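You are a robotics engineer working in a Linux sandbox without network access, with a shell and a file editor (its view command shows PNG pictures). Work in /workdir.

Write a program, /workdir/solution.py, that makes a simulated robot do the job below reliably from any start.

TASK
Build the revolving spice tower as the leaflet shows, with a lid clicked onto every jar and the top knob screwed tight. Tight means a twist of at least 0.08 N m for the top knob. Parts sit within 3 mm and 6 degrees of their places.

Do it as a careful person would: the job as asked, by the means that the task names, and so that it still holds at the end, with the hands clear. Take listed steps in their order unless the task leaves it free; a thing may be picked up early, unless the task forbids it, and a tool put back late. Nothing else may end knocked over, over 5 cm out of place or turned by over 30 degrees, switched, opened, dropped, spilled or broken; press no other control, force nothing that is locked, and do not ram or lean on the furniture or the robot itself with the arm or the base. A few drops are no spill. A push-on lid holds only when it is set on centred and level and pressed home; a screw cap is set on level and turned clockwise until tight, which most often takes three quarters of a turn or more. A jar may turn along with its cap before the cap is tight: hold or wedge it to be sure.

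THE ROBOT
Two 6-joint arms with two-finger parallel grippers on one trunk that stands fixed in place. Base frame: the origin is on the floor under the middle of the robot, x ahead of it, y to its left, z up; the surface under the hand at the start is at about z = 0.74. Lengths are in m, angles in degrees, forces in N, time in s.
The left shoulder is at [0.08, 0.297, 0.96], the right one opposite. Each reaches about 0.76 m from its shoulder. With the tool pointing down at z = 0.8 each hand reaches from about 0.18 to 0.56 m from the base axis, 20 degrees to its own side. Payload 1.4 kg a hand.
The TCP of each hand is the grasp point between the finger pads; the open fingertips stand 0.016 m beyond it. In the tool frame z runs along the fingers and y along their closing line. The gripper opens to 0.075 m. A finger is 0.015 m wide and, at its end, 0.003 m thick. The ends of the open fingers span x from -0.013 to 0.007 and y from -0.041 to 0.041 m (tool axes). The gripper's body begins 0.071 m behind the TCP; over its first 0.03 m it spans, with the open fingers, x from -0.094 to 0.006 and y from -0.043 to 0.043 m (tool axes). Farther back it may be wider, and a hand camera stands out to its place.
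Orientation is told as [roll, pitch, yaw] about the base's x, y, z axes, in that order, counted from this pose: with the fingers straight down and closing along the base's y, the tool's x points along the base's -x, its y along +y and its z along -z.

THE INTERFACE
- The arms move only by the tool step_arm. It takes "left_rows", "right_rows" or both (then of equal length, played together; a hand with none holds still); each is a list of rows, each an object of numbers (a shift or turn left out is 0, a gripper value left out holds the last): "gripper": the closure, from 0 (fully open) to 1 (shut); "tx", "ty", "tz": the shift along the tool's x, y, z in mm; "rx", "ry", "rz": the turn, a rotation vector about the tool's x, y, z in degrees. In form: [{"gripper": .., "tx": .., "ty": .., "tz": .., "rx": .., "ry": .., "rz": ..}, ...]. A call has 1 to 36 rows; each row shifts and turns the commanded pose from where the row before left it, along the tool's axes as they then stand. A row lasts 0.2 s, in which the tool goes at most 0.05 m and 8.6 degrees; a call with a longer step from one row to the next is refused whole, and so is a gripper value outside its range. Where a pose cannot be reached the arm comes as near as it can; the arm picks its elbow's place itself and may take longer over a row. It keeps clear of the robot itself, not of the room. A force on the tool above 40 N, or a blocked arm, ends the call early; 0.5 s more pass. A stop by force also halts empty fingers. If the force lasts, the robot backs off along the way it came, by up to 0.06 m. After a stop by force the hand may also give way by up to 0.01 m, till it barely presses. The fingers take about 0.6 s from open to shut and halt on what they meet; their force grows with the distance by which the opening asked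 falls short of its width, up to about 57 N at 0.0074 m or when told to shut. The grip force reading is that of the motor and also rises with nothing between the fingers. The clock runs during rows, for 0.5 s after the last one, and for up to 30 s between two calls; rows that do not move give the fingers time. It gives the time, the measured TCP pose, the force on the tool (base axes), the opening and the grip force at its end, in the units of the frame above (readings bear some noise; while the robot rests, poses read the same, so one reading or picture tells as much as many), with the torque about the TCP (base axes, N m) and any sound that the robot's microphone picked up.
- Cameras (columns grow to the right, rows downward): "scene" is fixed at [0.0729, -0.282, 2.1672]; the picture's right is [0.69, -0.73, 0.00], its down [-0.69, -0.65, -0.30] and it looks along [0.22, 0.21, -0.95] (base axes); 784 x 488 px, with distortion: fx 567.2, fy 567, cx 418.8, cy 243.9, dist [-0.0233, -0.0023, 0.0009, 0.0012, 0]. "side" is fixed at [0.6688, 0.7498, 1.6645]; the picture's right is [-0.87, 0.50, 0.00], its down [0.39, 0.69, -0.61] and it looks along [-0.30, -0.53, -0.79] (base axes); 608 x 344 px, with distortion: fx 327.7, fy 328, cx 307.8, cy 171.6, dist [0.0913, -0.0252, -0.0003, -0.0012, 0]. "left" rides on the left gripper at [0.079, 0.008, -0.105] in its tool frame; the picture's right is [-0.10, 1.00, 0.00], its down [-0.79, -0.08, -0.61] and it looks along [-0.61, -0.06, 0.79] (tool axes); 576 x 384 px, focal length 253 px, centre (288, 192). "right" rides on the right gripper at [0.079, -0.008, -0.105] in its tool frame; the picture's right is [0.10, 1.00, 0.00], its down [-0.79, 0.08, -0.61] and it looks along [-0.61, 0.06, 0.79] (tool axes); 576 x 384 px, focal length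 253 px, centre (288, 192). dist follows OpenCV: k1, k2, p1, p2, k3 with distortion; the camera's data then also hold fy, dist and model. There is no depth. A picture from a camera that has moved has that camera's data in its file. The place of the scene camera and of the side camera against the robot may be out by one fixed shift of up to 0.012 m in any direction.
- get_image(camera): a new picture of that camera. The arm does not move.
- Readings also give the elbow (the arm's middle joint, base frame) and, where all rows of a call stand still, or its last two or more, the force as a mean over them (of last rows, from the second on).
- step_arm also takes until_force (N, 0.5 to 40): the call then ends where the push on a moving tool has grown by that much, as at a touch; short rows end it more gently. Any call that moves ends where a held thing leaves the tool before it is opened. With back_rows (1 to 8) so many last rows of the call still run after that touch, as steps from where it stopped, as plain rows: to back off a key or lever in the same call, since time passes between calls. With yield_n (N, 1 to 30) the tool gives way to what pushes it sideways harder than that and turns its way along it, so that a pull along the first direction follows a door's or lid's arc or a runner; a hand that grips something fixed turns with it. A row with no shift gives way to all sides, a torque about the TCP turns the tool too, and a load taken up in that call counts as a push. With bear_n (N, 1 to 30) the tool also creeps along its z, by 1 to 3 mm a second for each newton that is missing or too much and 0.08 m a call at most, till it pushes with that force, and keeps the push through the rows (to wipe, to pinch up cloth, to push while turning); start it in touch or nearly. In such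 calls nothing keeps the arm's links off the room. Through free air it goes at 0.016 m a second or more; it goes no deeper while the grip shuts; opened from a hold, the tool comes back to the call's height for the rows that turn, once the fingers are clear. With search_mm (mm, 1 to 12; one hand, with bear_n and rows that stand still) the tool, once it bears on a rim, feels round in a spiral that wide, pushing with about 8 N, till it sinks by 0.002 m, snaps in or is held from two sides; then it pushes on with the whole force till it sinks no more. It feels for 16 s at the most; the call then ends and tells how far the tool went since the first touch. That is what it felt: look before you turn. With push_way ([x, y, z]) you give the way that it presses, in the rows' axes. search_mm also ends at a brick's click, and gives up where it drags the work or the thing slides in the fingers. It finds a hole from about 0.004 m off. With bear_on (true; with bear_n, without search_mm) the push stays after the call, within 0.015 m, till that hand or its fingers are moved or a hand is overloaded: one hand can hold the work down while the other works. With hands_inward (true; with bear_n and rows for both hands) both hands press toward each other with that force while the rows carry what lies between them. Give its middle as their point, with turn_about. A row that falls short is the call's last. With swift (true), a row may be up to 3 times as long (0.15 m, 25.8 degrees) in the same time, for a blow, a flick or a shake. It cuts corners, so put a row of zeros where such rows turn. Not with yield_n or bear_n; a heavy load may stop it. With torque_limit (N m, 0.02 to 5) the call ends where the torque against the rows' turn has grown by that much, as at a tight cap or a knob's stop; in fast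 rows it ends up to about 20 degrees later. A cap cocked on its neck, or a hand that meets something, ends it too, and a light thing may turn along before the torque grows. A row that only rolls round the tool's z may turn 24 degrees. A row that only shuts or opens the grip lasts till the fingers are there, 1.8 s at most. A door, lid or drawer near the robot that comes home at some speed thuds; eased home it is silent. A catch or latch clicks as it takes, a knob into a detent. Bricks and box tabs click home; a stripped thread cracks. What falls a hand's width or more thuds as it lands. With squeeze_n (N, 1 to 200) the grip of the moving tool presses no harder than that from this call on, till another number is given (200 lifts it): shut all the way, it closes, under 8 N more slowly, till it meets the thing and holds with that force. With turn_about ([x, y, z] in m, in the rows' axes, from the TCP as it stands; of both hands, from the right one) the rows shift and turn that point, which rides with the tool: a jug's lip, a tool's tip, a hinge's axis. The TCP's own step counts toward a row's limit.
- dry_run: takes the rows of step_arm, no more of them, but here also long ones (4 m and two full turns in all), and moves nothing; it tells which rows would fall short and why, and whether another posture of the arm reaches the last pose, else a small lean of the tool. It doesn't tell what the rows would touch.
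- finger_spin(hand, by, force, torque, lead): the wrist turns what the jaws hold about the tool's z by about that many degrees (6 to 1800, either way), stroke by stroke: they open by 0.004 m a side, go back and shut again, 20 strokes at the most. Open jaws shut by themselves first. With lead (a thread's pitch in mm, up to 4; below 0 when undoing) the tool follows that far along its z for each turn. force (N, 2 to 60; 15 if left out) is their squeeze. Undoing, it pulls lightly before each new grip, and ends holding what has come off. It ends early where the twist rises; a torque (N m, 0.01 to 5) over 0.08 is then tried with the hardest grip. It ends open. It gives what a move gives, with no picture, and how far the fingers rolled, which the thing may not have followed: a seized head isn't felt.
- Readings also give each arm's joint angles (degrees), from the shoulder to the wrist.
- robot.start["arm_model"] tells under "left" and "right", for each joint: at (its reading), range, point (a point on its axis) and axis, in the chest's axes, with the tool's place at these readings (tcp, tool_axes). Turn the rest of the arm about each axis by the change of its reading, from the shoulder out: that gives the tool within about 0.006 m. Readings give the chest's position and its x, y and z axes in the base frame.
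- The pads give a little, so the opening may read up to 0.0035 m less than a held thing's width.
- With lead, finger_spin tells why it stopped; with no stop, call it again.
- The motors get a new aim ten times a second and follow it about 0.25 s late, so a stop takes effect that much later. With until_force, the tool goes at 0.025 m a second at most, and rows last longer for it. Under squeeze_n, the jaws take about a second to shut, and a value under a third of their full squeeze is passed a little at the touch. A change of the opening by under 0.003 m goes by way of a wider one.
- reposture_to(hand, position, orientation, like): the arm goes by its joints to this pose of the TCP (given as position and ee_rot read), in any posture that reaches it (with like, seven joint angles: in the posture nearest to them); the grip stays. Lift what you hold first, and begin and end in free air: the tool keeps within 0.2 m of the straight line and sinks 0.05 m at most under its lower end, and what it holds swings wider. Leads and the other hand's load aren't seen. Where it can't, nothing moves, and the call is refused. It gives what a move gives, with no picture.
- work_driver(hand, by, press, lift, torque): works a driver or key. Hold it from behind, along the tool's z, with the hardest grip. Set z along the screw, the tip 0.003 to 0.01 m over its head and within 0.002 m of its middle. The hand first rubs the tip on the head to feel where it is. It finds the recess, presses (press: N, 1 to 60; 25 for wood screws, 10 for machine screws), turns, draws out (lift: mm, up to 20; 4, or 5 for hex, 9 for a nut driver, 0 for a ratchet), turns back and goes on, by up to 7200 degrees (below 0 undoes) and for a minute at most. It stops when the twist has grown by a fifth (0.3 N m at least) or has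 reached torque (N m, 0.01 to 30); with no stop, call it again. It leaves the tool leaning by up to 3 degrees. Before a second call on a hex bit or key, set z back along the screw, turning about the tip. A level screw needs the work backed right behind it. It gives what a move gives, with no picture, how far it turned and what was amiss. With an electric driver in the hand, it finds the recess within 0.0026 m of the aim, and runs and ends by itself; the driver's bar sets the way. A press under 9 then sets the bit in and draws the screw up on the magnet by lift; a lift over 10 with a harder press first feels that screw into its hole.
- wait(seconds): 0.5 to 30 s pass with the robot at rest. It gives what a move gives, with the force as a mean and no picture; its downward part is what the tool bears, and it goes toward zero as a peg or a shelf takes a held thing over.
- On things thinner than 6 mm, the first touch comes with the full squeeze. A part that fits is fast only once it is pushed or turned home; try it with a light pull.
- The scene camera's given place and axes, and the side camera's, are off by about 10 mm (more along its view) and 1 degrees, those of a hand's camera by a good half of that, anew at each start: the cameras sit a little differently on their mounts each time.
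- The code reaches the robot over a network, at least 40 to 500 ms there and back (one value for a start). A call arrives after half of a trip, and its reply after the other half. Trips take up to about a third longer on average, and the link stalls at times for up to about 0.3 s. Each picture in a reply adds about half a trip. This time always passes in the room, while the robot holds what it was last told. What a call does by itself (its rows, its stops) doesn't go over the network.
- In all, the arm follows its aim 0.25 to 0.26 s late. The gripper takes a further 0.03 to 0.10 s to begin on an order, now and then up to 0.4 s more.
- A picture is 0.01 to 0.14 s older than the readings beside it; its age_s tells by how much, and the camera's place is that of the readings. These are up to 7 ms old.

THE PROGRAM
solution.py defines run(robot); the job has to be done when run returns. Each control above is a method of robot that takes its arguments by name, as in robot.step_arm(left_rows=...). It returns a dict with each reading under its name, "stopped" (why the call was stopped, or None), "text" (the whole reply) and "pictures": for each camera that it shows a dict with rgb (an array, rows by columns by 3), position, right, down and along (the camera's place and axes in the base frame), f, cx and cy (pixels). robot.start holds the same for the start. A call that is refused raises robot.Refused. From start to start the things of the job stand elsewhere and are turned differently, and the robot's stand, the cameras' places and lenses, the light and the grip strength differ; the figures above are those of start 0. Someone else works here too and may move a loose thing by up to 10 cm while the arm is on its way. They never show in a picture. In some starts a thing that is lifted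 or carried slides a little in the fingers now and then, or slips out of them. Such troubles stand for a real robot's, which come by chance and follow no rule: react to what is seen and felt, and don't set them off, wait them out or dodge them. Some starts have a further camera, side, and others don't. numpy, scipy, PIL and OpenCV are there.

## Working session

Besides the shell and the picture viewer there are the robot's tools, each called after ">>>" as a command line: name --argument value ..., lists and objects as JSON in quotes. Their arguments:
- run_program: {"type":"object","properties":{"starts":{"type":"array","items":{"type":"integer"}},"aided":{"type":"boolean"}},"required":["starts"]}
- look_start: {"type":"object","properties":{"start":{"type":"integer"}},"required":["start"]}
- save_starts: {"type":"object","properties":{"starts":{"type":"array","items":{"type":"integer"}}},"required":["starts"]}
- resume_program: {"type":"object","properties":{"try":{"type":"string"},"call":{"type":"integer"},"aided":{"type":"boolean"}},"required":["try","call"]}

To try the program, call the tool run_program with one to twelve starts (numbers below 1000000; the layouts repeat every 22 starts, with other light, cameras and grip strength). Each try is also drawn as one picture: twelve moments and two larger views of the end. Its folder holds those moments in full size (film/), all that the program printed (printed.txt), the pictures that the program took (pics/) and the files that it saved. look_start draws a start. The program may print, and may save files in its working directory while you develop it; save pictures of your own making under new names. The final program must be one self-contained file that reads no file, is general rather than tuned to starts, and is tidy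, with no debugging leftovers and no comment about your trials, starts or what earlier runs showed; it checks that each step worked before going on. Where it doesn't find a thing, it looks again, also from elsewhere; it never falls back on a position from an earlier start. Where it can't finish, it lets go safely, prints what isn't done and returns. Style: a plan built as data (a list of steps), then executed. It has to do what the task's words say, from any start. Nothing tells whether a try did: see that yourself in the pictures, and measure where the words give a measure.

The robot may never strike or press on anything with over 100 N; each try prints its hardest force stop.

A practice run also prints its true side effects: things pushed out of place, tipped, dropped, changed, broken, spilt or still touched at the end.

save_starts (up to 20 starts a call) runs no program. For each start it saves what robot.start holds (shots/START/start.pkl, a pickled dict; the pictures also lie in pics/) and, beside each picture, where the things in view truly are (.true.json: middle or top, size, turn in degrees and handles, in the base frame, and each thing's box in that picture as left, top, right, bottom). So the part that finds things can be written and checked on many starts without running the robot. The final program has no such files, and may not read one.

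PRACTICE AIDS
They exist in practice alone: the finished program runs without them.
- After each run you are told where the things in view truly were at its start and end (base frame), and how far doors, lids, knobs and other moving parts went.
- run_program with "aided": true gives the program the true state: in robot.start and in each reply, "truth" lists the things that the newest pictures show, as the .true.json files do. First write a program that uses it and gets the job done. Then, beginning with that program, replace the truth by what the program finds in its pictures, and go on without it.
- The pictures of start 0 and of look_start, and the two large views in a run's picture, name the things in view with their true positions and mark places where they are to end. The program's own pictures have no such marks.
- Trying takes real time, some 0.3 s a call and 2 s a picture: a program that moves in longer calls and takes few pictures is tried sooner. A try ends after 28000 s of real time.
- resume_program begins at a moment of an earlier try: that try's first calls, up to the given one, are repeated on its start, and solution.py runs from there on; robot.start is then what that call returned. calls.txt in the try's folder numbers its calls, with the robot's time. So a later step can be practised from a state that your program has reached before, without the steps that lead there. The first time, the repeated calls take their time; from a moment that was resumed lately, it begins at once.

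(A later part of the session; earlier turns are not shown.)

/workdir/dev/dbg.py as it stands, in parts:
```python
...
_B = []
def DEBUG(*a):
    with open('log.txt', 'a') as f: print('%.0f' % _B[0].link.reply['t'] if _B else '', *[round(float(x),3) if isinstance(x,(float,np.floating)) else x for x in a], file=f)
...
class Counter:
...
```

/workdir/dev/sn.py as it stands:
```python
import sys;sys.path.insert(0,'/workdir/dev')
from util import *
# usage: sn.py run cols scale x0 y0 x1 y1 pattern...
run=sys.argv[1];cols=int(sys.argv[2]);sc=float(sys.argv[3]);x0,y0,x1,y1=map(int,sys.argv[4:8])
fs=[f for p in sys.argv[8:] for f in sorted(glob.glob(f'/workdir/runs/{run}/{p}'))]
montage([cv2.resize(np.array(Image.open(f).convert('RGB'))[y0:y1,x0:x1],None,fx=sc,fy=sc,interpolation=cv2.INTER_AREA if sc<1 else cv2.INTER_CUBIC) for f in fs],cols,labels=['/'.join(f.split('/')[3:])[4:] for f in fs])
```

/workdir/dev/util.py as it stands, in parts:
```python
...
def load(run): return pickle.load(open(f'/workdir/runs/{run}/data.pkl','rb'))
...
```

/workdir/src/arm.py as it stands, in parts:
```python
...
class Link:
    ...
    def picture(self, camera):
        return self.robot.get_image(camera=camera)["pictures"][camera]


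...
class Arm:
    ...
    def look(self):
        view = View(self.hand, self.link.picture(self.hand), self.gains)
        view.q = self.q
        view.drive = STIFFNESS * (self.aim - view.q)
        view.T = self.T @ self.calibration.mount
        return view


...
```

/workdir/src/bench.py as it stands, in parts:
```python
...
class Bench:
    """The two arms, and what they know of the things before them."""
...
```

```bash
    """Slips a part over the rod and slides it down to its seat."""
    arm, seat = fitting.arm, fitting.seat[2, 3]
    top, step = ROD_TOP - seat, ROD_SHOULDER - seat
    for _ in range(4):
        arm.descend(fitting.tool(up=top + 0.004), (0.002, 0.003), arm.hold[:3, 3])
        arm.feel(fitting.tool(up=top + 0.004), fitting.tool(up=step + 0.002), 0.003)
        DEBUG("stud", (fitting.place - UP * step) * 1e3)
        for sway in (0.001, 0.0013, 0.0016, 0.002):
            up = fitting.place[2]
            if not step - 0.009 < up < top - 0.002 or np.linalg.norm(fitting.place[:2]) > 0.0045:
                break
            arm.feel(fitting.tool(up=up), fitting.tool(up=up - 0.01), 0.0008, sway)
            DEBUG("shoulder", (fitting.place - UP * step) * 1e3)
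        if fitting.place[2] < step - 0.006 and np.linalg.norm(fitting.place[:2]) < 0.004:
            break
        fitting.withdraw(top + 0.02)
        fitting.look()
    else:
        raise Trouble(f"the {fitting.part.shape.name} does not go onto the rod")
    arm.fingers(0, 5)
    for _ in range(10):
        up = fitting.place[2]
        if up < 0.003:
            break
        arm.feel(fitting.tool(up=up), fitting.tool(up=max(up - 0.04, -0.002)), 0.004, 0.0008)
        DEBUG("rod", fitting.place * 1e3)


def screw_on(fitting):
    SAVE(fitting.bench, "knob")
    raise SystemExit


def over_rod(shape):
    return [(0, np.eye(4)), (ROD_TOP + 0.022 - ROD_SEATS[shape], np.eye(4))]


def over_rim(depth, tilt):
    return [(0, np.eye(4)), (depth, pose(rot_y(-tilt), (HOOK_AHEAD, 0, 0))), (depth + 0.035, pose(rot_y(-tilt)))]


# ---------------------------------------------------------------- the job

Step = collections.namedtuple("Step", "text shape fit way")

PLAN = [
    Step("slide the large carousel onto the rod", LARGE_CAROUSEL, thread, over_rod(LARGE_CAROUSEL)),
    Step("stand the large jars in it", LARGE_JAR, insert, over_rim(POCKET_DEPTH, HOOK_TILT)),
    Step("click the red lids on", LARGE_LID, click_on, over_rim(LID_DEPTH, -HOOK_TILT)),
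    Step("slide the spacer tube onto the rod", SPACER, thread, over_rod(SPACER)),
    Step("slide the small carousel onto the rod", SMALL_CAROUSEL, thread, over_rod(SMALL_CAROUSEL)),
    Step("stand the small jars in it", SMALL_JAR, insert, over_rim(POCKET_DEPTH, HOOK_TILT)),
    Step("click the yellow lids on", SMALL_LID, click_on, over_rim(LID_DEPTH, -HOOK_TILT)),
    Step("screw the top knob tight", KNOB, screw_on, over_rod(KNOB)),
]


def work(tower):
    bench, failures = tower.bench, 0
    bench.loose(FOOT)[0].seat = np.eye(4) if not tower.built(FOOT) else None
    proceed(tower)


def proceed(tower):
    bench, failures = tower.bench, 0
    while steps := [step for step in PLAN if len(tower.built(step.shape)) < step.shape.count]:
        step = steps[0]
        if not failures: SAVE(bench, "p%02d" % len(tower.built()))
        try:
            arm = next((arm for arm in bench.arms.values() if arm.held), None) or fetch(tower, step.shape, step.way)
            fitting = Fitting(tower, arm, step.way)
            step.fit(fitting)
            fitting.finish()
            failures = 0
        except Trouble as trouble:
            DEBUG("TROUBLE", trouble, traceback.format_exc().count("\n"), [f.name for f in traceback.extract_tb(trouble.__traceback__)])
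            failures += 1
            if failures > 2:
                raise
            for arm in bench.arms.values():
                if arm.held and not holds(arm):
                    arm.held.T = arm.T @ arm.hold
                    lose(bench, arm)
E
python3 - <<'E'
import sys;sys.path.insert(0,'/workdir/dev')
from ed import *
sub('kin',('import copy\n','import collections\nimport copy\n'))
sub('arm',('self.held = self.hold = None','self.held = self.hold = self.width = None'))
span('/workdir/dev/dbg.py','def SAVE','class Counter','''def SAVE(bench, name, **more):
    st = dict(arms={h: dict(values=a.calibration.values, mount=a.calibration.mount, gains=a.gains, aim=a.aim, way=a.way, lag=a.lag.__dict__, command=a.command, width=a.width, hold=a.hold, held=bench.parts.index(a.held) if a.held else None) for h, a in bench.arms.items()},
              parts=[(p.shape.name, {k:v for k,v in p.__dict__.items() if k!='shape'}) for p in bench.parts], mat=bench.site.mat.T, site={k: v for k, v in bench.site.__dict__.items() if k != 'mat'},
              out=bench.out.hand if bench.out else None, overhead=bench.overhead.T, t=bench.link.reply['t'], q=[a.q for a in bench.arms.values()], n=bench.link.robot.n, traces=bench.traces, **more)
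    pickle.dump(st, open(name + '.pkl', 'wb')); DEBUG('=== saved', name, 'call', bench.link.robot.n)
def LOAD(bench, st):
    bench.site = Site.__new__(Site); bench.site.__dict__.update(st['site']); bench.site.mat = Mat(st['mat'])
    bench.parts = []; bench.traces = st.get('traces', [])
    for n, d in st['parts']:
        p = Part([s for s in SHAPES if s.name == n][0], None); p.__dict__.update(d); bench.parts.append(p)
    for h, d in st['arms'].items():
        a = bench.arms[h]; a.calibration.values, a.calibration.mount = d['values'], d['mount']
        a.gains, a.aim, a.way, a.hold, a.width = d['gains'], d['aim'], d['way'], d['hold'], d.get('width'); a.held = None if d['held'] is None else bench.parts[d['held']]
        a.lag.__dict__.update(d.get('lag', {})); a.command = d.get('command', chain(h, a.aim)[0])
    bench.out = bench.arms.get(st['out']); bench.overhead = View.__new__(View); bench.overhead.T = st['overhead']
def KEEP(bench, views):
    SAVE(bench, 'search%04.0f' % bench.link.reply['t'], views=[{**v.__dict__, 'image': v.image.astype(np.float16), 'free': v.free > .5} for v in views])
def LAG(arm, before):
    with open('lag.pkl', 'ab') as f: pickle.dump((arm.hand, before, arm.q, arm.aim, arm.way, arm.held.shape.name if arm.held else None, arm.lag.values.copy()), f)
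def LEAN(T):
    z = T[:3, 2] @ level_axes(T); return round(math.degrees(math.atan2(z[0], -z[2])))
''')
open('/workdir/dev/main.py','w').write('''
def run(robot):
    import glob
    b=Bench(Counter(robot));_B.append(b);tower=Tower(b)
    try:
        if robot.start['t']>1:
            for f in sorted(glob.glob('/workdir/runs/*/*.pkl'),reverse=True):
                if 'lag' in f or 'search' in f: continue
                st=pickle.load(open(f,'rb'))
                if 'q' in st and abs(st['t']-robot.start['t'])<40 and np.abs(np.array(st['q'])-[a.q for a in b.arms.values()]).max()<.004: break
            else: raise ValueError('no state')
            LOAD(b,st);b.link.robot.n=st['n'];DEBUG('resumed',f,st['t'])
        else: b.survey()
        (proceed if tower.built(FOOT) else work)(tower)
    except BaseException: DEBUG(traceback.format_exc())
''')
open('/workdir/dev/mk.sh','w').write('cd /workdir; cat src/{kin,shapes,vision,calibration,survey,finder,arm,space,grasps,bench,tower,handling,job}.py dev/dbg.py dev/main.py "$@" > solution.py\n')
span('/workdir/dev/fake.py',"if __name__=='__main__':",None,'''if __name__=='__main__':
    def survey(b):
        import glob
        LOAD(b,pickle.load(open((glob.glob(f'/workdir/runs/{sys.argv[1]}/survey.pkl')+[f'/workdir/runs/{sys.argv[1]}/{(sys.argv[2:] or ["p01"])[0]}.pkl'])[0],'rb')))
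        for a in b.arms.values(): b.link.robot.r.T[a.hand]=a.command
        b.link.reply=b.link.robot.r.rep()
    Bench.survey=survey;sight=lambda *a:None;match=lambda p,v,o,s=np.zeros((1,3)):.8-np.abs(s).sum(1)
    Lag.at=lambda s,q,w:np.zeros(6);holds=lambda a:True;SNAP=lambda *a:0;Link.heard=lambda *a:True;Tower.see=lambda s,v:.8
    Arm.gap=property(lambda a:a.width if a.held else a.link.reply[a.hand+'_finger_gap'])
    hk=Fitting.hook;Fitting.hook=lambda s,*a:(hk(s,*a),0.0)[1]
    t0=time.time();run(Fake());print(open('log.txt').read(),'real',time.time()-t0)
''')
E
bash dev/mk.sh; export OMP_NUM_THREADS=1 OPENBLAS_NUM_THREADS=1; python3 dev/fake.py 008_start22 | grep -v -E "descend|held|hover|hook|placed|saved| (in|on|down|rod|stud|shoulder|grip) "
```

```text
0 plan large carousel [0.51 0.27 0.75] [-0. -0.  1.] 3.232 [('left', 36, 36, 36)]
47 plan large jar [0.55 0.52 0.74] [-0. -0.  1.] 2.756 [('left', 40, 40, 40)]
78 plan large jar [0.36 0.37 0.75] [0. 0. 1.] 2.759 [('left', 40, 40, 40)]
78 revolve left 86.519 0.187
92 plan large jar [0.36 0.37 0.75] [0. 0. 1.] 2.759 [('left', 40, 40, 40)]
120 plan large jar [0.27 0.16 0.74] [-0.  0.  1.] 2.751 [('right', 40, 40, 40)]
120 revolve left -110.0 0.58
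135 plan large jar [0.27 0.16 0.74] [-0.  0.  1.] 2.752 [('right', 40, 40, 40)]
176 plan large jar [0.27 0.25 0.74] [-0. -0.  1.] 2.752 [('right', 40, 40, 40)]
176 revolve right -91.055 0.164
190 plan large jar [0.27 0.25 0.74] [-0. -0.  1.] 2.752 [('right', 40, 40, 40)]
219 plan red lid [0.47 0.39 0.75] [-0.  0.  1.] 2.795 [('left', 40, 40, 40)]
219 revolve right 21.055 0.098
231 plan red lid [0.47 0.39 0.75] [-0.  0.  1.] 2.795 [('left', 40, 40, 40)]
267 plan red lid [0.36 0.57 0.74] [0. 0. 1.] 2.795 [('left', 40, 40, 40)]
267 revolve left 90.0 0.187
280 plan red lid [0.36 0.57 0.74] [0. 0. 1.] 2.795 [('left', 40, 40, 40)]
310 plan red lid [0.71 0.43 0.74] [-0.  0.  1.] 3.189 [('left', 44, 44, 44)]
310 revolve left 90.0 0.187
323 plan red lid [0.71 0.43 0.74] [-0.  0.  1.] 3.189 [('left', 44, 44, 44)]
355 plan red lid [0.27 0.43 0.74] [-0.04  0.01  1.  ] 3.571 [('left', 40, 42, 40)]
355 revolve left 90.0 0.187
369 plan red lid [0.27 0.43 0.74] [-0.04  0.01  1.  ] 3.571 [('left', 40, 42, 40)]
398 plan spacer tube [0.3  0.08 0.75] [-1.    0.01 -0.02] 9.902 [('left', -88, 3, 2), ('left', 48, -42, 48)]
422 plan spacer tube [0.36 0.29 0.76] [-0.  1. -0.] 3.907 [('left', 48, -42, 48)]
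473 plan small carousel [ 0.52 -0.09  0.75] [-0.  0.  1.] 2.796 [('left', 44, 44, 44)]
511 plan small jar [ 0.33 -0.09  0.75] [-0.  0.  1.] 2.6 [('left', 12, 12, 12)]
539 plan small jar [ 0.41 -0.1   0.75] [-0.  0.  1.] 2.715 [('left', 28, 28, 28)]
539 revolve left -82.388 0.275
553 plan small jar [ 0.41 -0.1   0.75] [-0.  0.  1.] 2.715 [('left', 28, 28, 28)]
583 plan small jar [ 0.49 -0.19  0.75] [-0.  0.  1.] 2.749 [('right', 32, 32, 32)]
583 revolve left -21.055 0.075
595 plan small jar [ 0.49 -0.19  0.75] [-0.  0.  1.] 2.749 [('right', 32, 32, 32)]
632 plan small jar [ 0.71 -0.17  0.74] [-0. -0.  1.] 3.008 [('right', 52, 52, 52)]
632 revolve right -90.0 0.455
646 plan small jar [ 0.71 -0.17  0.74] [-0. -0.  1.] 3.008 [('right', 52, 52, 52)]
679 plan yellow lid [ 0.35 -0.02  0.75] [0. 0. 1.] 2.694 [('left', 28, 28, 28)]
679 revolve right 21.055 0.115
691 plan yellow lid [ 0.35 -0.02  0.75] [0. 0. 1.] 2.694 [('left', 28, 28, 28)]
731 plan yellow lid [ 0.41 -0.17  0.75] [-0.  0.  1.] 2.77 [('left', 36, 36, 36)]
731 revolve left 90.0 0.265
745 plan yellow lid [ 0.41 -0.17  0.75] [-0.  0.  1.] 2.77 [('left', 36, 36, 36)]
773 plan yellow lid [ 0.36 -0.26  0.75] [-0.  0.  1.] 2.872 [('left', 48, 48, 48)]
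773 revolve left 90.0 0.265
787 plan yellow lid [ 0.36 -0.26  0.75] [-0.  0.  1.] 2.872 [('left', 48, 48, 48)]
817 plan yellow lid [ 0.28 -0.27  0.74] [-0. -0.  1.] 3.863 [('left', 40, 40, 40)]
817 revolve left 90.0 0.265
831 plan yellow lid [ 0.28 -0.27  0.74] [-0. -0.  1.] 3.863 [('left', 40, 40, 40)]
860 plan top knob [0.34 0.18 0.75] [0. 0. 1.] 2.645 [('left', 24, 24, 24)]
873 Traceback (most recent call last):
    (proceed if tower.built(FOOT) else work)(tower)
    ~~~~~~~~~~~~~~~~~~~~~~~~~~~~~~~~~~~~~~~~^^^^^^^
    proceed(tower)
    ~~~~~~~^^^^^^^
    step.fit(fitting)
    ~~~~~~~~^^^^^^^^^
    raise SystemExit
SystemExit

 real 34.64567303657532
```

```bash
cd /workdir; export OMP_NUM_THREADS=1 OPENBLAS_NUM_THREADS=1; for s in 23 24 26 32; do echo == $s; python3 dev/fake.py 008_start$s | grep -E "\), \(|TROUBLE|Error|real"; done
```

```text
== 23
615 plan small jar [ 0.27 -0.14  0.76] [-1.    0.01 -0.04] 9.491 [('right', -104, -12, -14), ('right', 56, -34, 56)]
 real 32.66896986961365
== 24
 real 13.11486554145813
== 26
802 TROUBLE a yellow lid is out of reach 10 ['proceed', 'fetch', 'draw_near']
802 TROUBLE a yellow lid is out of reach 10 ['proceed', 'fetch', 'draw_near']
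802 TROUBLE a yellow lid is out of reach 10 ['proceed', 'fetch', 'draw_near']
 real 12.462831258773804
== 32
 real 27.612976789474487
```

>>> run_program --starts '[22,23,32,3]' --aided true

```text
start 22: the program ran to its end; ended at 258 s after 108 calls; force stops 0; side effects: none; picture: runs/012_start22/film.png
truly, at the start (base frame, m): spice tower foot middle [0.49, 0.09, 0.838], turned -90.0 degrees; large carousel middle [0.521, 0.269, 0.764], turned -2.0 degrees; large spice jar middle [0.281, 0.16, 0.767], turned -78.0 degrees; large spice jar middle [0.367, 0.369, 0.776], turned -16.0 degrees; large spice jar middle [0.276, 0.244, 0.767], turned -97.0 degrees; large spice jar middle [0.555, 0.519, 0.767], turned 14.0 degrees; small carousel middle [0.528, -0.095, 0.78], turned -90.0 degrees; small spice jar middle [0.5, -0.197, 0.772], turned 18.0 degrees; small spice jar middle [0.418, -0.106, 0.772], turned 117.0 degrees; small spice jar middle [0.334, -0.088, 0.772], turned 115.0 degrees; small spice jar middle [0.712, -0.176, 0.763], turned 163.0 degrees; spacer tube middle [0.279, 0.082, 0.75], turned 89.0 degrees; large spice jar lid middle [0.366, 0.567, 0.746], turned -6.0 degrees; large spice jar lid middle [0.714, 0.42, 0.746], turned 68.0 degrees; large spice jar lid middle [0.28, 0.431, 0.746], turned -116.0 degrees; large spice jar lid middle [0.482, 0.387, 0.755], turned 102.0 degrees
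truly, at the end (base frame, m): spice tower foot middle [0.49, 0.09, 0.838], turned -90.0 degrees; large carousel middle [0.49, 0.09, 0.782], turned 4.0 degrees; large spice jar middle [0.39, -0.389, 0.767], turned -161.0 degrees; large spice jar middle [0.456, 0.121, 0.798], turned -71.0 degrees; large spice jar middle [0.276, 0.244, 0.767], turned -97.0 degrees; large spice jar middle [0.615, 0.536, 0.767], turned 14.0 degrees; small carousel middle [0.528, -0.095, 0.78], turned -90.0 degrees; small spice jar middle [0.5, -0.197, 0.772], turned 18.0 degrees; small spice jar middle [0.418, -0.106, 0.772], turned 117.0 degrees; small spice jar middle [0.334, -0.088, 0.772], turned 114.0 degrees; small spice jar middle [0.712, -0.176, 0.763], turned 163.0 degrees; spacer tube middle [0.279, 0.082, 0.75], turned 89.0 degrees; large spice jar lid middle [0.366, 0.567, 0.746], turned -6.0 degrees; large spice jar lid middle [0.714, 0.42, 0.746], turned 68.0 degrees; large spice jar lid middle [0.28, 0.431, 0.746], turned -116.0 degrees; large spice jar lid middle [0.482, 0.387, 0.755], turned 102.0 degrees

start 23: the program ran to its end; ended at 214 s after 104 calls; force stops 0; side effects: none; picture: runs/012_start23/film.png
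truly, at the start (base frame, m): spice tower foot middle [0.49, 0.09, 0.838], turned -90.0 degrees; large carousel middle [0.523, 0.302, 0.764], turned 84.0 degrees; large spice jar middle [0.258, 0.217, 0.761], turned 96.0 degrees; large spice jar middle [0.327, 0.073, 0.776], turned 114.0 degrees; large spice jar middle [0.283, 0.491, 0.767], turned 131.0 degrees; large spice jar middle [0.287, 0.367, 0.767], turned -94.0 degrees; small carousel middle [0.528, -0.095, 0.78], turned -90.0 degrees; small spice jar middle [0.521, -0.199, 0.772], turned 57.0 degrees; small spice jar middle [0.309, -0.333, 0.763], turned 14.0 degrees; small spice jar middle [0.259, -0.145, 0.758], turned 88.0 degrees; small spice jar middle [0.292, -0.022, 0.763], turned -62.0 degrees; spacer tube middle [0.278, -0.21, 0.767], turned -85.0 degrees; large spice jar lid middle [0.458, 0.538, 0.746], turned 98.0 degrees; large spice jar lid middle [0.627, 0.466, 0.751], turned 59.0 degrees; large spice jar lid middle [0.71, 0.363, 0.746], turned 159.0 degrees; large spice jar lid middle [0.361, 0.526, 0.746], turned -67.0 degrees
truly, at the end (base frame, m): spice tower foot middle [0.49, 0.09, 0.838], turned -90.0 degrees; large carousel middle [0.49, 0.09, 0.782], turned 104.0 degrees; large spice jar middle [0.258, 0.217, 0.761], turned 96.0 degrees; large spice jar middle [0.466, 0.05, 0.798], turned -146.0 degrees; large spice jar middle [0.408, 0.251, 0.776], turned 71.0 degrees; large spice jar middle [0.287, 0.367, 0.767], turned -94.0 degrees; small carousel middle [0.528, -0.095, 0.78], turned -90.0 degrees; small spice jar middle [0.521, -0.199, 0.772], turned 57.0 degrees; small spice jar middle [0.309, -0.333, 0.763], turned 14.0 degrees; small spice jar middle [0.259, -0.145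, 0.758], turned 88.0 degrees; small spice jar middle [0.292, -0.022, 0.763], turned -62.0 degrees; spacer tube middle [0.278, -0.21, 0.767], turned -85.0 degrees; large spice jar lid middle [0.458, 0.538, 0.746], turned 98.0 degrees; large spice jar lid middle [0.627, 0.466, 0.751], turned 59.0 degrees; large spice jar lid middle [0.71, 0.363, 0.746], turned 159.0 degrees; large spice jar lid middle [0.361, 0.526, 0.746], turned -67.0 degrees

start 32: the program ran to its end; ended at 264 s after 127 calls; force stops 0; side effects: none; picture: runs/012_start32/film.png
truly, at the start (base frame, m): spice tower foot middle [0.44, 0.14, 0.838], turned -90.0 degrees; large carousel middle [0.478, 0.325, 0.764], turned -90.0 degrees; large spice jar middle [0.305, 0.255, 0.776], turned -90.0 degrees; large spice jar middle [0.268, 0.328, 0.776], turned 163.0 degrees; large spice jar middle [0.297, 0.433, 0.776], turned 60.0 degrees; large spice jar middle [0.577, 0.448, 0.772], turned -167.0 degrees; small carousel middle [0.452, -0.07, 0.78], turned -140.0 degrees; small spice jar middle [0.235, 0.223, 0.763], turned 111.0 degrees; small spice jar middle [0.641, -0.258, 0.763], turned -90.0 degrees; small spice jar middle [0.316, -0.178, 0.772], turned -160.0 degrees; small spice jar middle [0.628, -0.087, 0.763], turned 164.0 degrees; spacer tube middle [0.326, 0.334, 0.776], turned -159.0 degrees; large spice jar lid middle [0.311, 0.171, 0.755], turned 83.0 degrees; large spice jar lid middle [0.277, 0.59, 0.746], turned 76.0 degrees; large spice jar lid middle [0.319, 0.509, 0.755], turned 81.0 degrees; large spice jar lid middle [0.481, 0.555, 0.746], turned -105.0 degrees
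truly, at the end (base frame, m): spice tower foot middle [0.44, 0.14, 0.838], turned -90.0 degrees; large carousel middle [0.44, 0.14, 0.782], turned -97.0 degrees; large spice jar middle [0.468, 0.104, 0.798], turned -37.0 degrees; large spice jar middle [0.467, -0.359, 0.767], turned 66.0 degrees; large spice jar middle [0.3, 0.435, 0.776], turned 52.0 degrees; large spice jar middle [0.58, 0.453, 0.772], turned 173.0 degrees; small carousel middle [0.452, -0.07, 0.78], turned -140.0 degrees; small spice jar middle [0.235, 0.223, 0.763], turned 111.0 degrees; small spice jar middle [0.641, -0.258, 0.763], turned -90.0 degrees; small spice jar middle [0.316, -0.178, 0.772], turned -160.0 degrees; small spice jar middle [0.628, -0.087, 0.763], turned 164.0 degrees; spacer tube middle [0.326, 0.334, 0.776], turned -159.0 degrees; large spice jar lid middle [0.311, 0.171, 0.755], turned 83.0 degrees; large spice jar lid middle [0.277, 0.59, 0.746], turned 76.0 degrees; large spice jar lid middle [0.319, 0.509, 0.755], turned 81.0 degrees; large spice jar lid middle [0.481, 0.555, 0.746], turned -105.0 degrees

start 3: the program ran to its end; ended at 230 s after 100 calls; force stops 0; side effects: none; picture: runs/012_start3/film.png
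truly, at the start (base frame, m): spice tower foot middle [0.44, 0.04, 0.838], turned -90.0 degrees; large carousel middle [0.478, 0.225, 0.764], turned -90.0 degrees; large spice jar middle [0.214, 0.055, 0.767], turned 84.0 degrees; large spice jar middle [0.226, 0.2, 0.767], turned 85.0 degrees; large spice jar middle [0.238, 0.287, 0.772], turned -128.0 degrees; large spice jar middle [0.342, 0.214, 0.776], turned -27.0 degrees; small carousel middle [0.478, -0.145, 0.78], turned -90.0 degrees; small spice jar middle [0.23, -0.081, 0.763], turned 168.0 degrees; small spice jar middle [0.317, 0.079, 0.772], turned 81.0 degrees; small spice jar middle [0.311, -0.403, 0.763], turned 0.0 degrees; small spice jar middle [0.503, -0.266, 0.772], turned -83.0 degrees; spacer tube middle [0.232, -0.14, 0.767], turned -151.0 degrees; large spice jar lid middle [0.639, 0.318, 0.746], turned -28.0 degrees; large spice jar lid middle [0.225, 0.377, 0.746], turned 43.0 degrees; large spice jar lid middle [0.457, 0.502, 0.746], turned -61.0 degrees; large spice jar lid middle [0.495, 0.368, 0.755], turned -145.0 degrees
truly, at the end (base frame, m): spice tower foot middle [0.44, 0.04, 0.838], turned -90.0 degrees; large carousel middle [0.44, 0.04, 0.782], turned -80.0 degrees; large spice jar middle [0.214, 0.055, 0.767], turned 84.0 degrees; large spice jar middle [0.414, 0.002, 0.798], turned 33.0 degrees; large spice jar middle [0.238, 0.287, 0.772], turned -128.0 degrees; large spice jar middle [0.403, 0.066, 0.798], turned -46.0 degrees; small carousel middle [0.478, -0.145, 0.78], turned -90.0 degrees; small spice jar middle [0.23, -0.081, 0.763], turned 168.0 degrees; small spice jar middle [0.317, 0.079, 0.772], turned 82.0 degrees; small spice jar middle [0.311,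 -0.403, 0.763], turned 0.0 degrees; small spice jar middle [0.503, -0.266, 0.772], turned -83.0 degrees; spacer tube middle [0.232, -0.14, 0.767], turned -151.0 degrees; large spice jar lid middle [0.639, 0.318, 0.746], turned -28.0 degrees; large spice jar lid middle [0.225, 0.377, 0.746], turned 43.0 degrees; large spice jar lid middle [0.457, 0.502, 0.746], turned -61.0 degrees; large spice jar lid middle [0.495, 0.368, 0.755], turned -145.0 degrees
```

```bash
cd /workdir; cat > dev/lg.sh <<'E'
# usage: lg.sh run [grep -E pattern]
sed -E 's/\[ +/[/g;s/ +\]/]/g;s/ +/ /g;s/, /,/g;s/-0\.0\b/0/g;s/\.0\b//g;s/([0-9])\. /\1 /g;s/([0-9])\.\]/\1]/g' /workdir/runs/$1/log.txt | grep -E "${2:-.}"
E
bash dev/lg.sh 012_start22 | head -90; for s in 23 32 3; do echo == $s; bash dev/lg.sh 012_start$s 'hook| in |down|TROUBLE|Error|placed|FORGET|search |revolve|TEXT'; done
```

```text
86 survey 17 21 0.253
86 === saved p01 call 41
86 plan large carousel [0.51 0.27 0.75] [-0 -0 1] 3.232 [('left',36,36,36)]
106 hover large carousel 0.844 [-0.7 -0.05 0.78]
109 descend [[-2,-0.3,-0.6]]
110 grip 49 51.4
117 held 0.695 [-0.4 -0.1 0.4 0.1 -0.4 -0.1]
117 tower 0.894 [-1 0.5 1 -0.1 -0.3 0]
120 descend [[-0.1,-0.1,0.6]]
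122 stud [0.1 -1.01 3.22]
126 shoulder [1.42 -0.61 -3.17]
130 shoulder [1.42 -1.07 -11.52]
135 rod [1.02 -1.06 100]
138 rod [0.82 -0.45 60.88]
141 rod [0.55 -0.55 22.65]
144 rod [0.53 -1.3 0.29]
151 tower 0.865 [0.7 -0.2 -1.1 -0.1 -0.2 -2.1]
151 placed large carousel 0.87 [-0.2 0.1 0.5 0.1 0.3 -0]
151 === saved p02 call 62
151 plan large jar [0.55 0.52 0.74] [-0 -0 1] 2.751 [('left',40,40,40)]
160 hover large jar -0.046 [5.22 -4.52 -0.08]
160 FORGET large jar [0.55 0.52 0.74]
160 TROUBLE the large jar is no longer where it was 13 ['proceed','fetch','pick','see_loose']
160 plan large jar [0.36 0.37 0.75] [0 0 1] 2.76 [('left',40,40,40)]
166 hover large jar 0.742 [-0.94 -0.41 0.9]
169 descend [[-0.5,0.4,0.1]]
171 grip 42.8 44
177 held 0.401 [-0.8 -0 0.9 -0.3 -1.2 -0.1] 0.466 [1.4 0.1 1.3 0 -5.1 0]
177 tower 0.798 [-0.5 -0.3 1 -0 0.5 0]
182 descend [[-0.9,0.6,-0.8]]
184 hook 0.7 [5.07 0.58 4.36] [0.25 0.75 1.29]
186 in [0.69 0.5 7.42]
189 down [2 1.1 1.63]
194 tower 0.785 [0.8 0.7 0 0.2 -0 -0]
194 placed large jar 0.78 [-0.3 0.1 0 0.1 0.2 0]
194 === saved p03 call 82
194 plan large jar [0.27 0.16 0.74] [-0 0 1] 2.751 [('right',40,40,40)]
194 revolve left -22.296 0.121
209 tower 0.786 [-0.3 -0.4 -0.3 -0.1 0.1 5.5]
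209 plan large jar [0.27 0.16 0.74] [-0 0 1] 2.75 [('right',36,36,36)]
229 hover large jar 0.823 [0.47 0.76 0.03]
232 descend [[-0.4,-0.5,1.4]]
234 grip 42.8 44
241 held 0.307 [0.7 -0.2 1.7 0.1 -2 0]
241 tower 0 [0.4 1.6 -0.6 0.3 0.1 1]
241 TROUBLE the tower is not where it was 9 ['proceed','__init__','look']
247 held 0.778 [-0.1 0.2 -0.3 0.2 1 0]
251 descend [[0.9,-0.5,0.9]]
257 hover large jar 0.844 [-0.37 -0.93 0.39]
257 TROUBLE the large jar cannot be built in as it is held 6 ['proceed','__init__']
257 TROUBLE a large jar is out of reach 10 ['proceed','fetch','draw_near']
257 Traceback (most recent call last):
 File "solution.py",line 2250,in run
 (proceed if tower.built(FOOT) else work)(tower)
 ~~~~~~~~~~~~~~~~~~~~~~~~~~~~~~~~~~~~~~~~^^^^^^^
 File "solution.py",line 2165,in work
 proceed(tower)
 ~~~~~~~^^^^^^^
 File "solution.py",line 2174,in proceed
 arm = next((arm for arm in bench.arms.values() if arm.held),None) or fetch(tower,step.shape,step.way)
 ~~~~~^^^^^^^^^^^^^^^^^^^^^^^^^^^^^
 File "solution.py",line 1972,in fetch
 draw_near(bench,bench.loose(shape))
 ~~~~~~~~~^^^^^^^^^^^^^^^^^^^^^^^^^^^
 File "solution.py",line 1989,in draw_near
 raise Trouble(f"a {parts[0].shape.name} is out of reach")
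<run_path>.Trouble: a large jar is out of reach
== 23
137 placed large carousel 0.84 [0.2 -0.1 -0.2 0 -0 -0]
158 hook 0.78 [4.07 -1.15 5.32] [-1.13 -0.23 1.35]
160 in [-1.51 -1.47 5.29]
162 down [-0.52 -1.68 1.28]
166 placed large jar 0.698 [-1.2 0.6 0.3 0.2 0.4 0]
166 revolve left 84.357 0.189
202 TROUBLE the tower is not where it was 9 ['proceed','__init__','look']
214 TROUBLE the large jar cannot be built in as it is held 6 ['proceed','__init__']
214 TROUBLE a large jar is out of reach 10 ['proceed','fetch','draw_near']
 arm = next((arm for arm in bench.arms.values() if arm.held),None) or fetch(tower,step.shape,step.way)
== 32
134 placed large carousel 0.82 [-0.1 -0 0.1 0.1 0 -0]
152 FORGET large jar [0.3 0.43 0.75]
152 TROUBLE the fingers missed the large jar 10 ['proceed','fetch','pick']
172 FORGET large jar [0.57 0.45 0.75]
172 TROUBLE the fingers missed the large jar 10 ['proceed','fetch','pick']
208 hook 0.78 [4.21 -0.86 6.08] [-2.09 -1.14 1.62]
211 in [-0.76 -0.21 5.66]
213 down [0.27 -0.74 0.38]
217 placed large jar 0.811 [-0.4 -0.8 0.2 -0.3 0.2 -0]
217 revolve right 69.641 0.166
249 TROUBLE the tower is not where it was 9 ['proceed','__init__','look']
264 TROUBLE the large jar cannot be built in as it is held 6 ['proceed','__init__']
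264 TROUBLE a large jar is out of reach 10 ['proceed','fetch','draw_near']
 arm = next((arm for arm in bench.arms.values() if arm.held),None) or fetch(tower,step.shape,step.way)
== 3
145 placed large carousel 0.774 [0.3 -0.3 -0.6 -0.2 -0.2 0]
169 hook 0.68 [6.71 -0.19 4.96] [0.79 0.37 1.05]
172 in [-1.11 1.14 5.32]
174 down [0.62 1.88 1.82]
178 placed large jar 0.769 [-1 0.7 0.5 0.1 0.3 0]
221 hook 0.67 [5.26 -0.96 4.47] [-2.6 0.14 -0.81]
223 in [-2.73 -0.29 4.81]
225 down [-1.2 -1.49 1.9]
ValueError: Non-positive determinant (left-handed or null coordinate frame) in rotation matrix 0: [[3.11e+18 -9.30e+18 2.35e+16]
```

```bash
cd /workdir; bash dev/lg.sh 012_start32 | sed -n 17,42p; python3 dev/sn.py 012_start22 3 0.55 200 0 1000 600 's0177*' 's0194*' 's0209*' 's0241*'
```

```text
134 tower 0.819 [0.1 -1.1 -0.6 -0.1 -0 -0]
134 placed large carousel 0.82 [-0.1 -0 0.1 0.1 0 -0]
134 === saved p02 call 64
134 plan large jar [0.3 0.43 0.75] [-0 -0 1] 2.877 [('left',36,36,36)]
141 hover large jar 0.785 [1.26 0.97 0.37]
148 descend [[0.1,-1.8,36.2],[0.2,-2.5,37.5],[-0.7,-2.6,37],[0.7,-2.5,36.5]]
150 grip 37.1 44
152 FORGET large jar [0.3 0.43 0.75]
152 TROUBLE the fingers missed the large jar 10 ['proceed','fetch','pick']
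152 plan large jar [0.57 0.44 0.75] [0.28 -0.01 0.96] 2.88 [('left',44,28,44)]
158 hover large jar 0.645 [1.45 0.45 1.28]
168 descend [[1.1,-0.8,38.1],[0.7,-2,37],[2.7,-1.8,39.3],[-0.5,-3.6,36]]
169 grip 0 44
172 FORGET large jar [0.57 0.45 0.75]
172 TROUBLE the fingers missed the large jar 10 ['proceed','fetch','pick']
172 plan large jar [0.31 0.25 0.75] [-0 -0 1] 2.893 [('right',40,40,40)]
192 hover large jar 0.768 [-0.86 0.1 -0.04]
195 descend [[-1.6,-1,-1.8]]
197 grip 42.6 44
203 held 0.546 [-1.4 0 0.1 -0 -1.2 0]
203 tower 0.829 [-0.1 -0.5 0.4 0.2 0.3 0.2]
207 descend [[-1.8,-0.9,0.4]]
208 hook 0.78 [4.21 -0.86 6.08] [-2.09 -1.14 1.62]
211 in [-0.76 -0.21 5.66]
213 down [0.27 -0.74 0.38]
217 tower 0.775 [-0.2 -0.1 -0.1 0 -0.1 2]
```

View /workdir/dev/v.png

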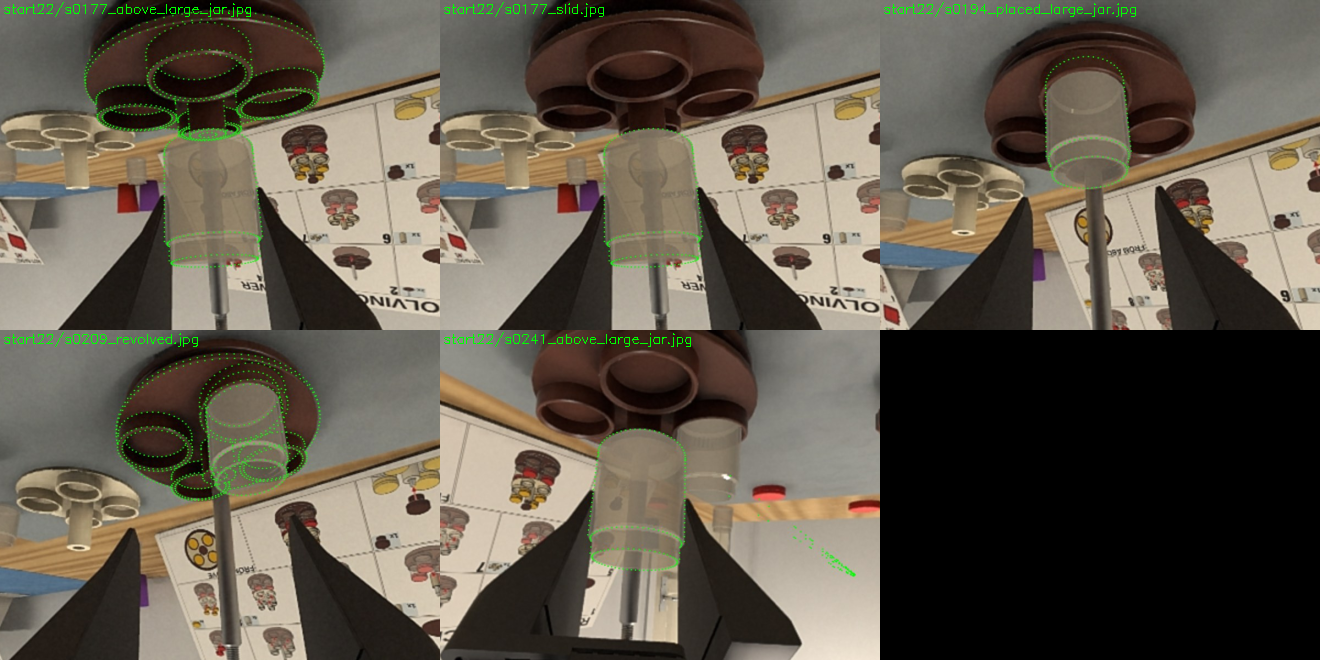

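```bash
cd /workdir; sed -n 60,72p runs/012_start32/calls.txt | cut -c1-260; ls runs/012_start32/pics | tail -22 | tr '\n' ' '; ls runs/012_start32/film
```

```text
60 127.1 s step_arm
61 128.1 s step_arm
62 129.1 s step_arm
63 133.7 s step_arm
64 133.8 s get_image
65 139.6 s step_arm
66 140.6 s step_arm
67 140.7 s get_image
68 142.3 s step_arm
69 144.3 s step_arm
70 146.3 s step_arm
71 148.3 s step_arm
72 149.8 s step_arm
082_left.json 082_left.png 086_left.json 086_left.png 098_left.json 098_left.png 114_right.json 114_right.png 120_right.json 120_right.png 130_right.json 130_right.png 138_right.json 138_right.png 141_right.json 141_right.png 147_right.json 147_right.png 150_right.json 150_right.png 156_right.json 156_right.png 00_0s.png
01_11s.png
02_28s.png
03_39s.png
04_57s.png
05_96s.png
06_115s.png
07_140s.png
08_166s.png
09_192s.png
10_228s.png
11_264s.png
```

```bash
cd /workdir; ls runs/012_start32/pics | grep -E '^0[67].*png' | tr '\n' ' '; python3 dev/sn.py 012_start32 2 1 0 0 700 420 'pics/06[79]*.png' 'pics/07[7-9]*.png' 'film/07*' 'film/08*'
```

```text
063_left.png 
```

View /workdir/dev/v.png

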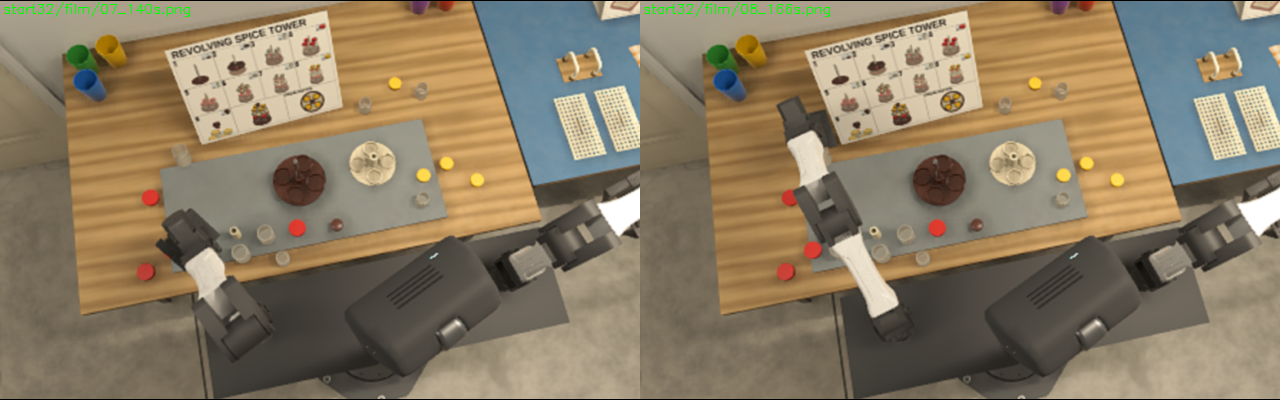

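```bash
cd /workdir; ls runs/012_start32/pics | grep png | tr '\n' ' '; python3 dev/sn.py 012_start32 2 1 0 0 700 420 'pics/08[26]*.png' 'pics/098*.png' 'pics/114*.png'
```

```text
000_left.png 000_right.png 000_scene.png 000_side.png 007_scene.png 009_left.png 012_left.png 014_left.png 017_left.png 019_left.png 022_left.png 024_left.png 027_left.png 032_right.png 035_right.png 037_right.png 040_right.png 042_right.png 045_right.png 047_right.png 049_right.png 056_left.png 063_left.png 082_left.png 086_left.png 098_left.png 114_right.png 120_right.png 130_right.png 138_right.png 141_right.png 147_right.png 150_right.png 156_right.png 
```

View /workdir/dev/v.png

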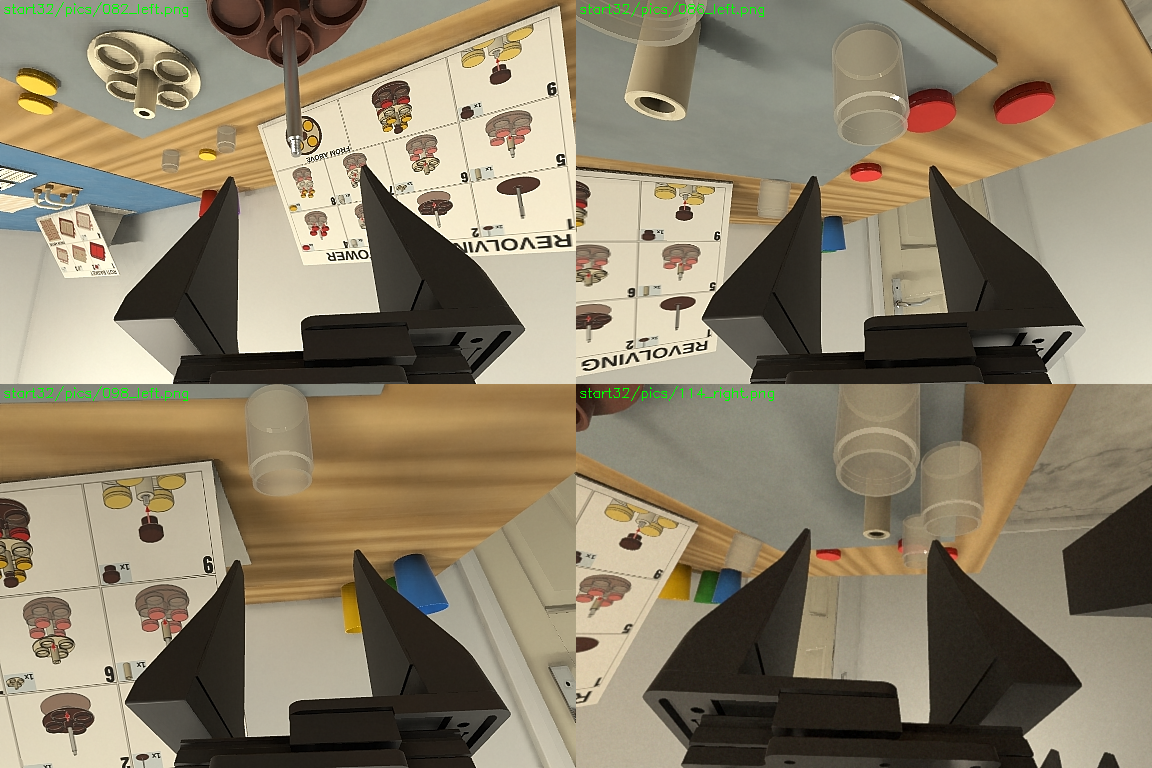

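```bash
cd /workdir; python3 - <<'E'
import pickle,numpy as np
np.set_printoptions(precision=2,suppress=True,linewidth=200)
f=open('runs/012_start32/lag.pkl','rb');L=[]
try:
    while 1:L.append(pickle.load(f))
except EOFError:pass
for h,b,q,a,w,n,v in L[18:]: print(h[0],np.degrees(q).round(),np.degrees(a-q),w.astype(int),n,v[-1].round(2))
E
cat > /tmp/x.py <<'E'
def run(robot):
    b=Bench(Counter(robot));_B.append(b);a=b.arms['left']
    DEBUG(robot.start['text'])
    a.look();b.link.picture('scene')
E
bash dev/mk.sh /tmp/x.py
```

```text
l [  9.  23. 120.  15. 118.  48.] [ 0.14  0.6   0.68 -0.64  0.32  0.11] [ 1  1  1 -1  1  1] None 0.0
l [  9.  30. 123.   5. 118.  49.] [ 0.25  0.88  0.07 -0.21  0.37  0.03] [ 1  1  1 -1  1  1] None 0.0
l [  9.  23. 120.  14. 118.  48.] [ 0.16 -1.22 -0.77  0.43  0.58 -0.2 ] [ 1 -1 -1  1  1 -1] large carousel 1.02
l [ 22.  -2. 113.  33.  89.   1.] [ 0.36 -0.44 -0.71 -0.11 -0.31 -0.27] [ 1 -1 -1  1 -1 -1] large carousel 0.71
l [ 22.  -2. 117.  30.  89.   0.] [ 0.55  0.44  0.13 -0.71  0.41  0.11] [ 1  1  1 -1  1 -1] large carousel 0.66
l [ 22.  -2. 115.  33.  89.   1.] [ 0.32 -0.77 -1.15  0.02  0.31  0.38] [ 1 -1 -1  1  1  1] large carousel 0.64
l [ 22.  -1. 116.  31.  90.   1.] [ 0.15  0.21  0.85 -1.63  0.02  0.03] [ 1  1  1 -1  1  1] large carousel 0.67
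l [ 22.  -2. 113.  33.  89.   1.] [-0.12 -0.61 -0.43  0.08 -0.11 -0.26] [-1 -1 -1  1 -1 -1] None 0.0
l [-26. -11. 153.   4.  97.   9.] [-0.6  -0.64  0.63 -0.41  0.27  0.26] [-1 -1  1 -1  1  1] None 0.0
l [-26.  -6. 156.  -5.  97.  10.] [ -0.81   9.92   3.21 -12.64  -0.73  -0.9 ] [-1  1  1 -1 -1 -1] None 0.0
l [-26.  -6. 156.  -4.  97.  10.] [ -0.9   10.29   3.18 -12.78  -0.65  -0.87] [-1  1  1 -1 -1 -1] None 0.0
l [-26.  -6. 156.  -4.  97.  10.] [ -0.97  10.23   3.24 -13.04  -0.66  -0.89] [-1  1  1 -1 -1 -1] None 0.0
l [-26.  -6. 156.  -4.  97.  10.] [ -0.7    9.83   3.45 -12.83  -0.34  -0.57] [-1  1  1 -1 -1 -1] None 0.0
l [-26. -17. 148.  14.  97.  10.] [-0.68  5.31  4.22 -9.87 -0.46 -0.65] [-1 -1 -1  1 -1 -1] large jar 0.0
l [-16.  48.  63.  42.  88.  -9.] [ 0.19  2.72  3.88 -5.75 -0.42 -0.23] [ 1  1 -1  1 -1 -1] None 0.0
l [-16.  51.  70.  32.  88.  -9.] [-0.24  4.07  2.75 -5.47 -0.19  0.23] [-1  1  1 -1 -1  1] None 0.0
l [-16.  51.  70.  32.  88.  -8.] [-0.35  4.08  2.54 -5.31  0.18 -0.08] [-1  1  1 -1  1  1] None 0.0
l [-16.  51.  69.  32.  88.  -9.] [-0.45  3.89  3.4  -5.85 -0.46 -0.47] [-1  1  1 -1 -1 -1] None 0.0
l [-15.  51.  70.  32.  88.  -9.] [-0.58  3.9   2.83 -5.91 -0.45 -0.47] [-1  1  1 -1 -1 -1] None 0.0
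l [-16.  47.  64.  42.  88.  -9.] [-0.44  1.3   3.25 -5.32 -0.43 -0.24] [-1 -1 -1  1 -1 -1] large jar 0.0
l [-77.   0.  91.  78.  90.  -2.] [-0.46 -1.45  9.1  -7.28  0.3   0.01] [-1 -1  1  1  1  1] None 0.0
r [67. 53. 62. 20. 87. -0.] [ 0.19  0.86 -0.04  0.22 -0.04 -0.32] [ 1  1 -1 -1 -1  1] None 0.0
r [67. 58. 67. 12. 88. -1.] [ 0.15  0.68  0.54 -0.56  0.1  -0.25] [ 1  1  1 -1  1 -1] None 0.0
r [66. 54. 63. 21. 87. -1.] [-0.15 -1.17 -0.5   0.12 -0.33 -0.18] [-1 -1 -1  1 -1 -1] large jar 0.36
r [ 45.  31. 109. -12.  78. -10.] [-0.09  1.08 -0.88 -1.17 -0.42 -0.17] [-1  1 -1 -1 -1 -1] large jar 0.43
r [ 45.  34. 106. -13.  77. -10.] [ 0.27  0.83 -1.03  0.41 -0.24  0.27] [ 1  1 -1  1 -1  1] large jar 0.41
r [ 45.  36. 107. -15.  77. -10.] [ 0.29  0.82 -0.01 -0.56  0.29 -0.33] [ 1  1  1 -1  1 -1] large jar 0.39
r [ 46.  37.  91.  12.  80. -11.] [-0.21 -0.92 -0.63  0.44 -0.28 -0.16] [-1 -1 -1  1 -1 -1] None 0.0
r [54. 37. 84. 22. 97. 12.] [ 0.3   0.69 -0.65  0.61  0.19  0.52] [ 1  1 -1  1  1  1] None 0.0
r [54. 41. 89. 13. 96. 12.] [ 0.17  0.67  0.43 -0.34 -0.17  0.23] [ 1  1  1 -1 -1  1] None 0.0
r [ 41.  43.  74.  29.  72. -25.] [ 0.2  -0.98 -0.78  0.61 -0.21 -0.31] [ 1 -1 -1  1 -1 -1] None 0.0
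r [ 69.  61.  54.  12.  71. -14.] [ 0.08  1.08 -0.88 -0.48 -0.33  0.37] [ 1  1 -1 -1 -1  1] None 0.0
r [ 69.  66.  58.   2.  72. -13.] [-0.13  1.22 -0.45  0.2   0.09 -0.47] [-1  1  1 -1  1 -1] None 0.0
r [ 68.  62.  53.  11.  71. -14.] [-0.1  -1.55 -0.13  0.2  -0.14 -0.25] [-1 -1 -1  1 -1 -1] large jar 0.34
r [ 53.  30. 121. -38.  95.   3.] [-0.5   0.46  0.75 -1.54  0.23  0.18] [-1  1  1 -1  1  1] large jar 0.37
r [ -9.  13. 138. -19.  88.  -2.] [-0.2   0.61  0.41  0.04 -0.17 -0.25] [-1  1  1  1 -1 -1] large jar 0.39
r [ -9.  25. 141. -34.  88.  -2.] [ 0.1   0.64  0.19 -0.32  0.15 -0.27] [ 1  1  1 -1  1 -1] large jar 0.34
r [ -9.  13. 138. -21.  88.  -2.] [-0.09 -0.83 -0.79  1.03 -0.09 -0.03] [ 1 -1 -1  1  0  0] None 0.0
```

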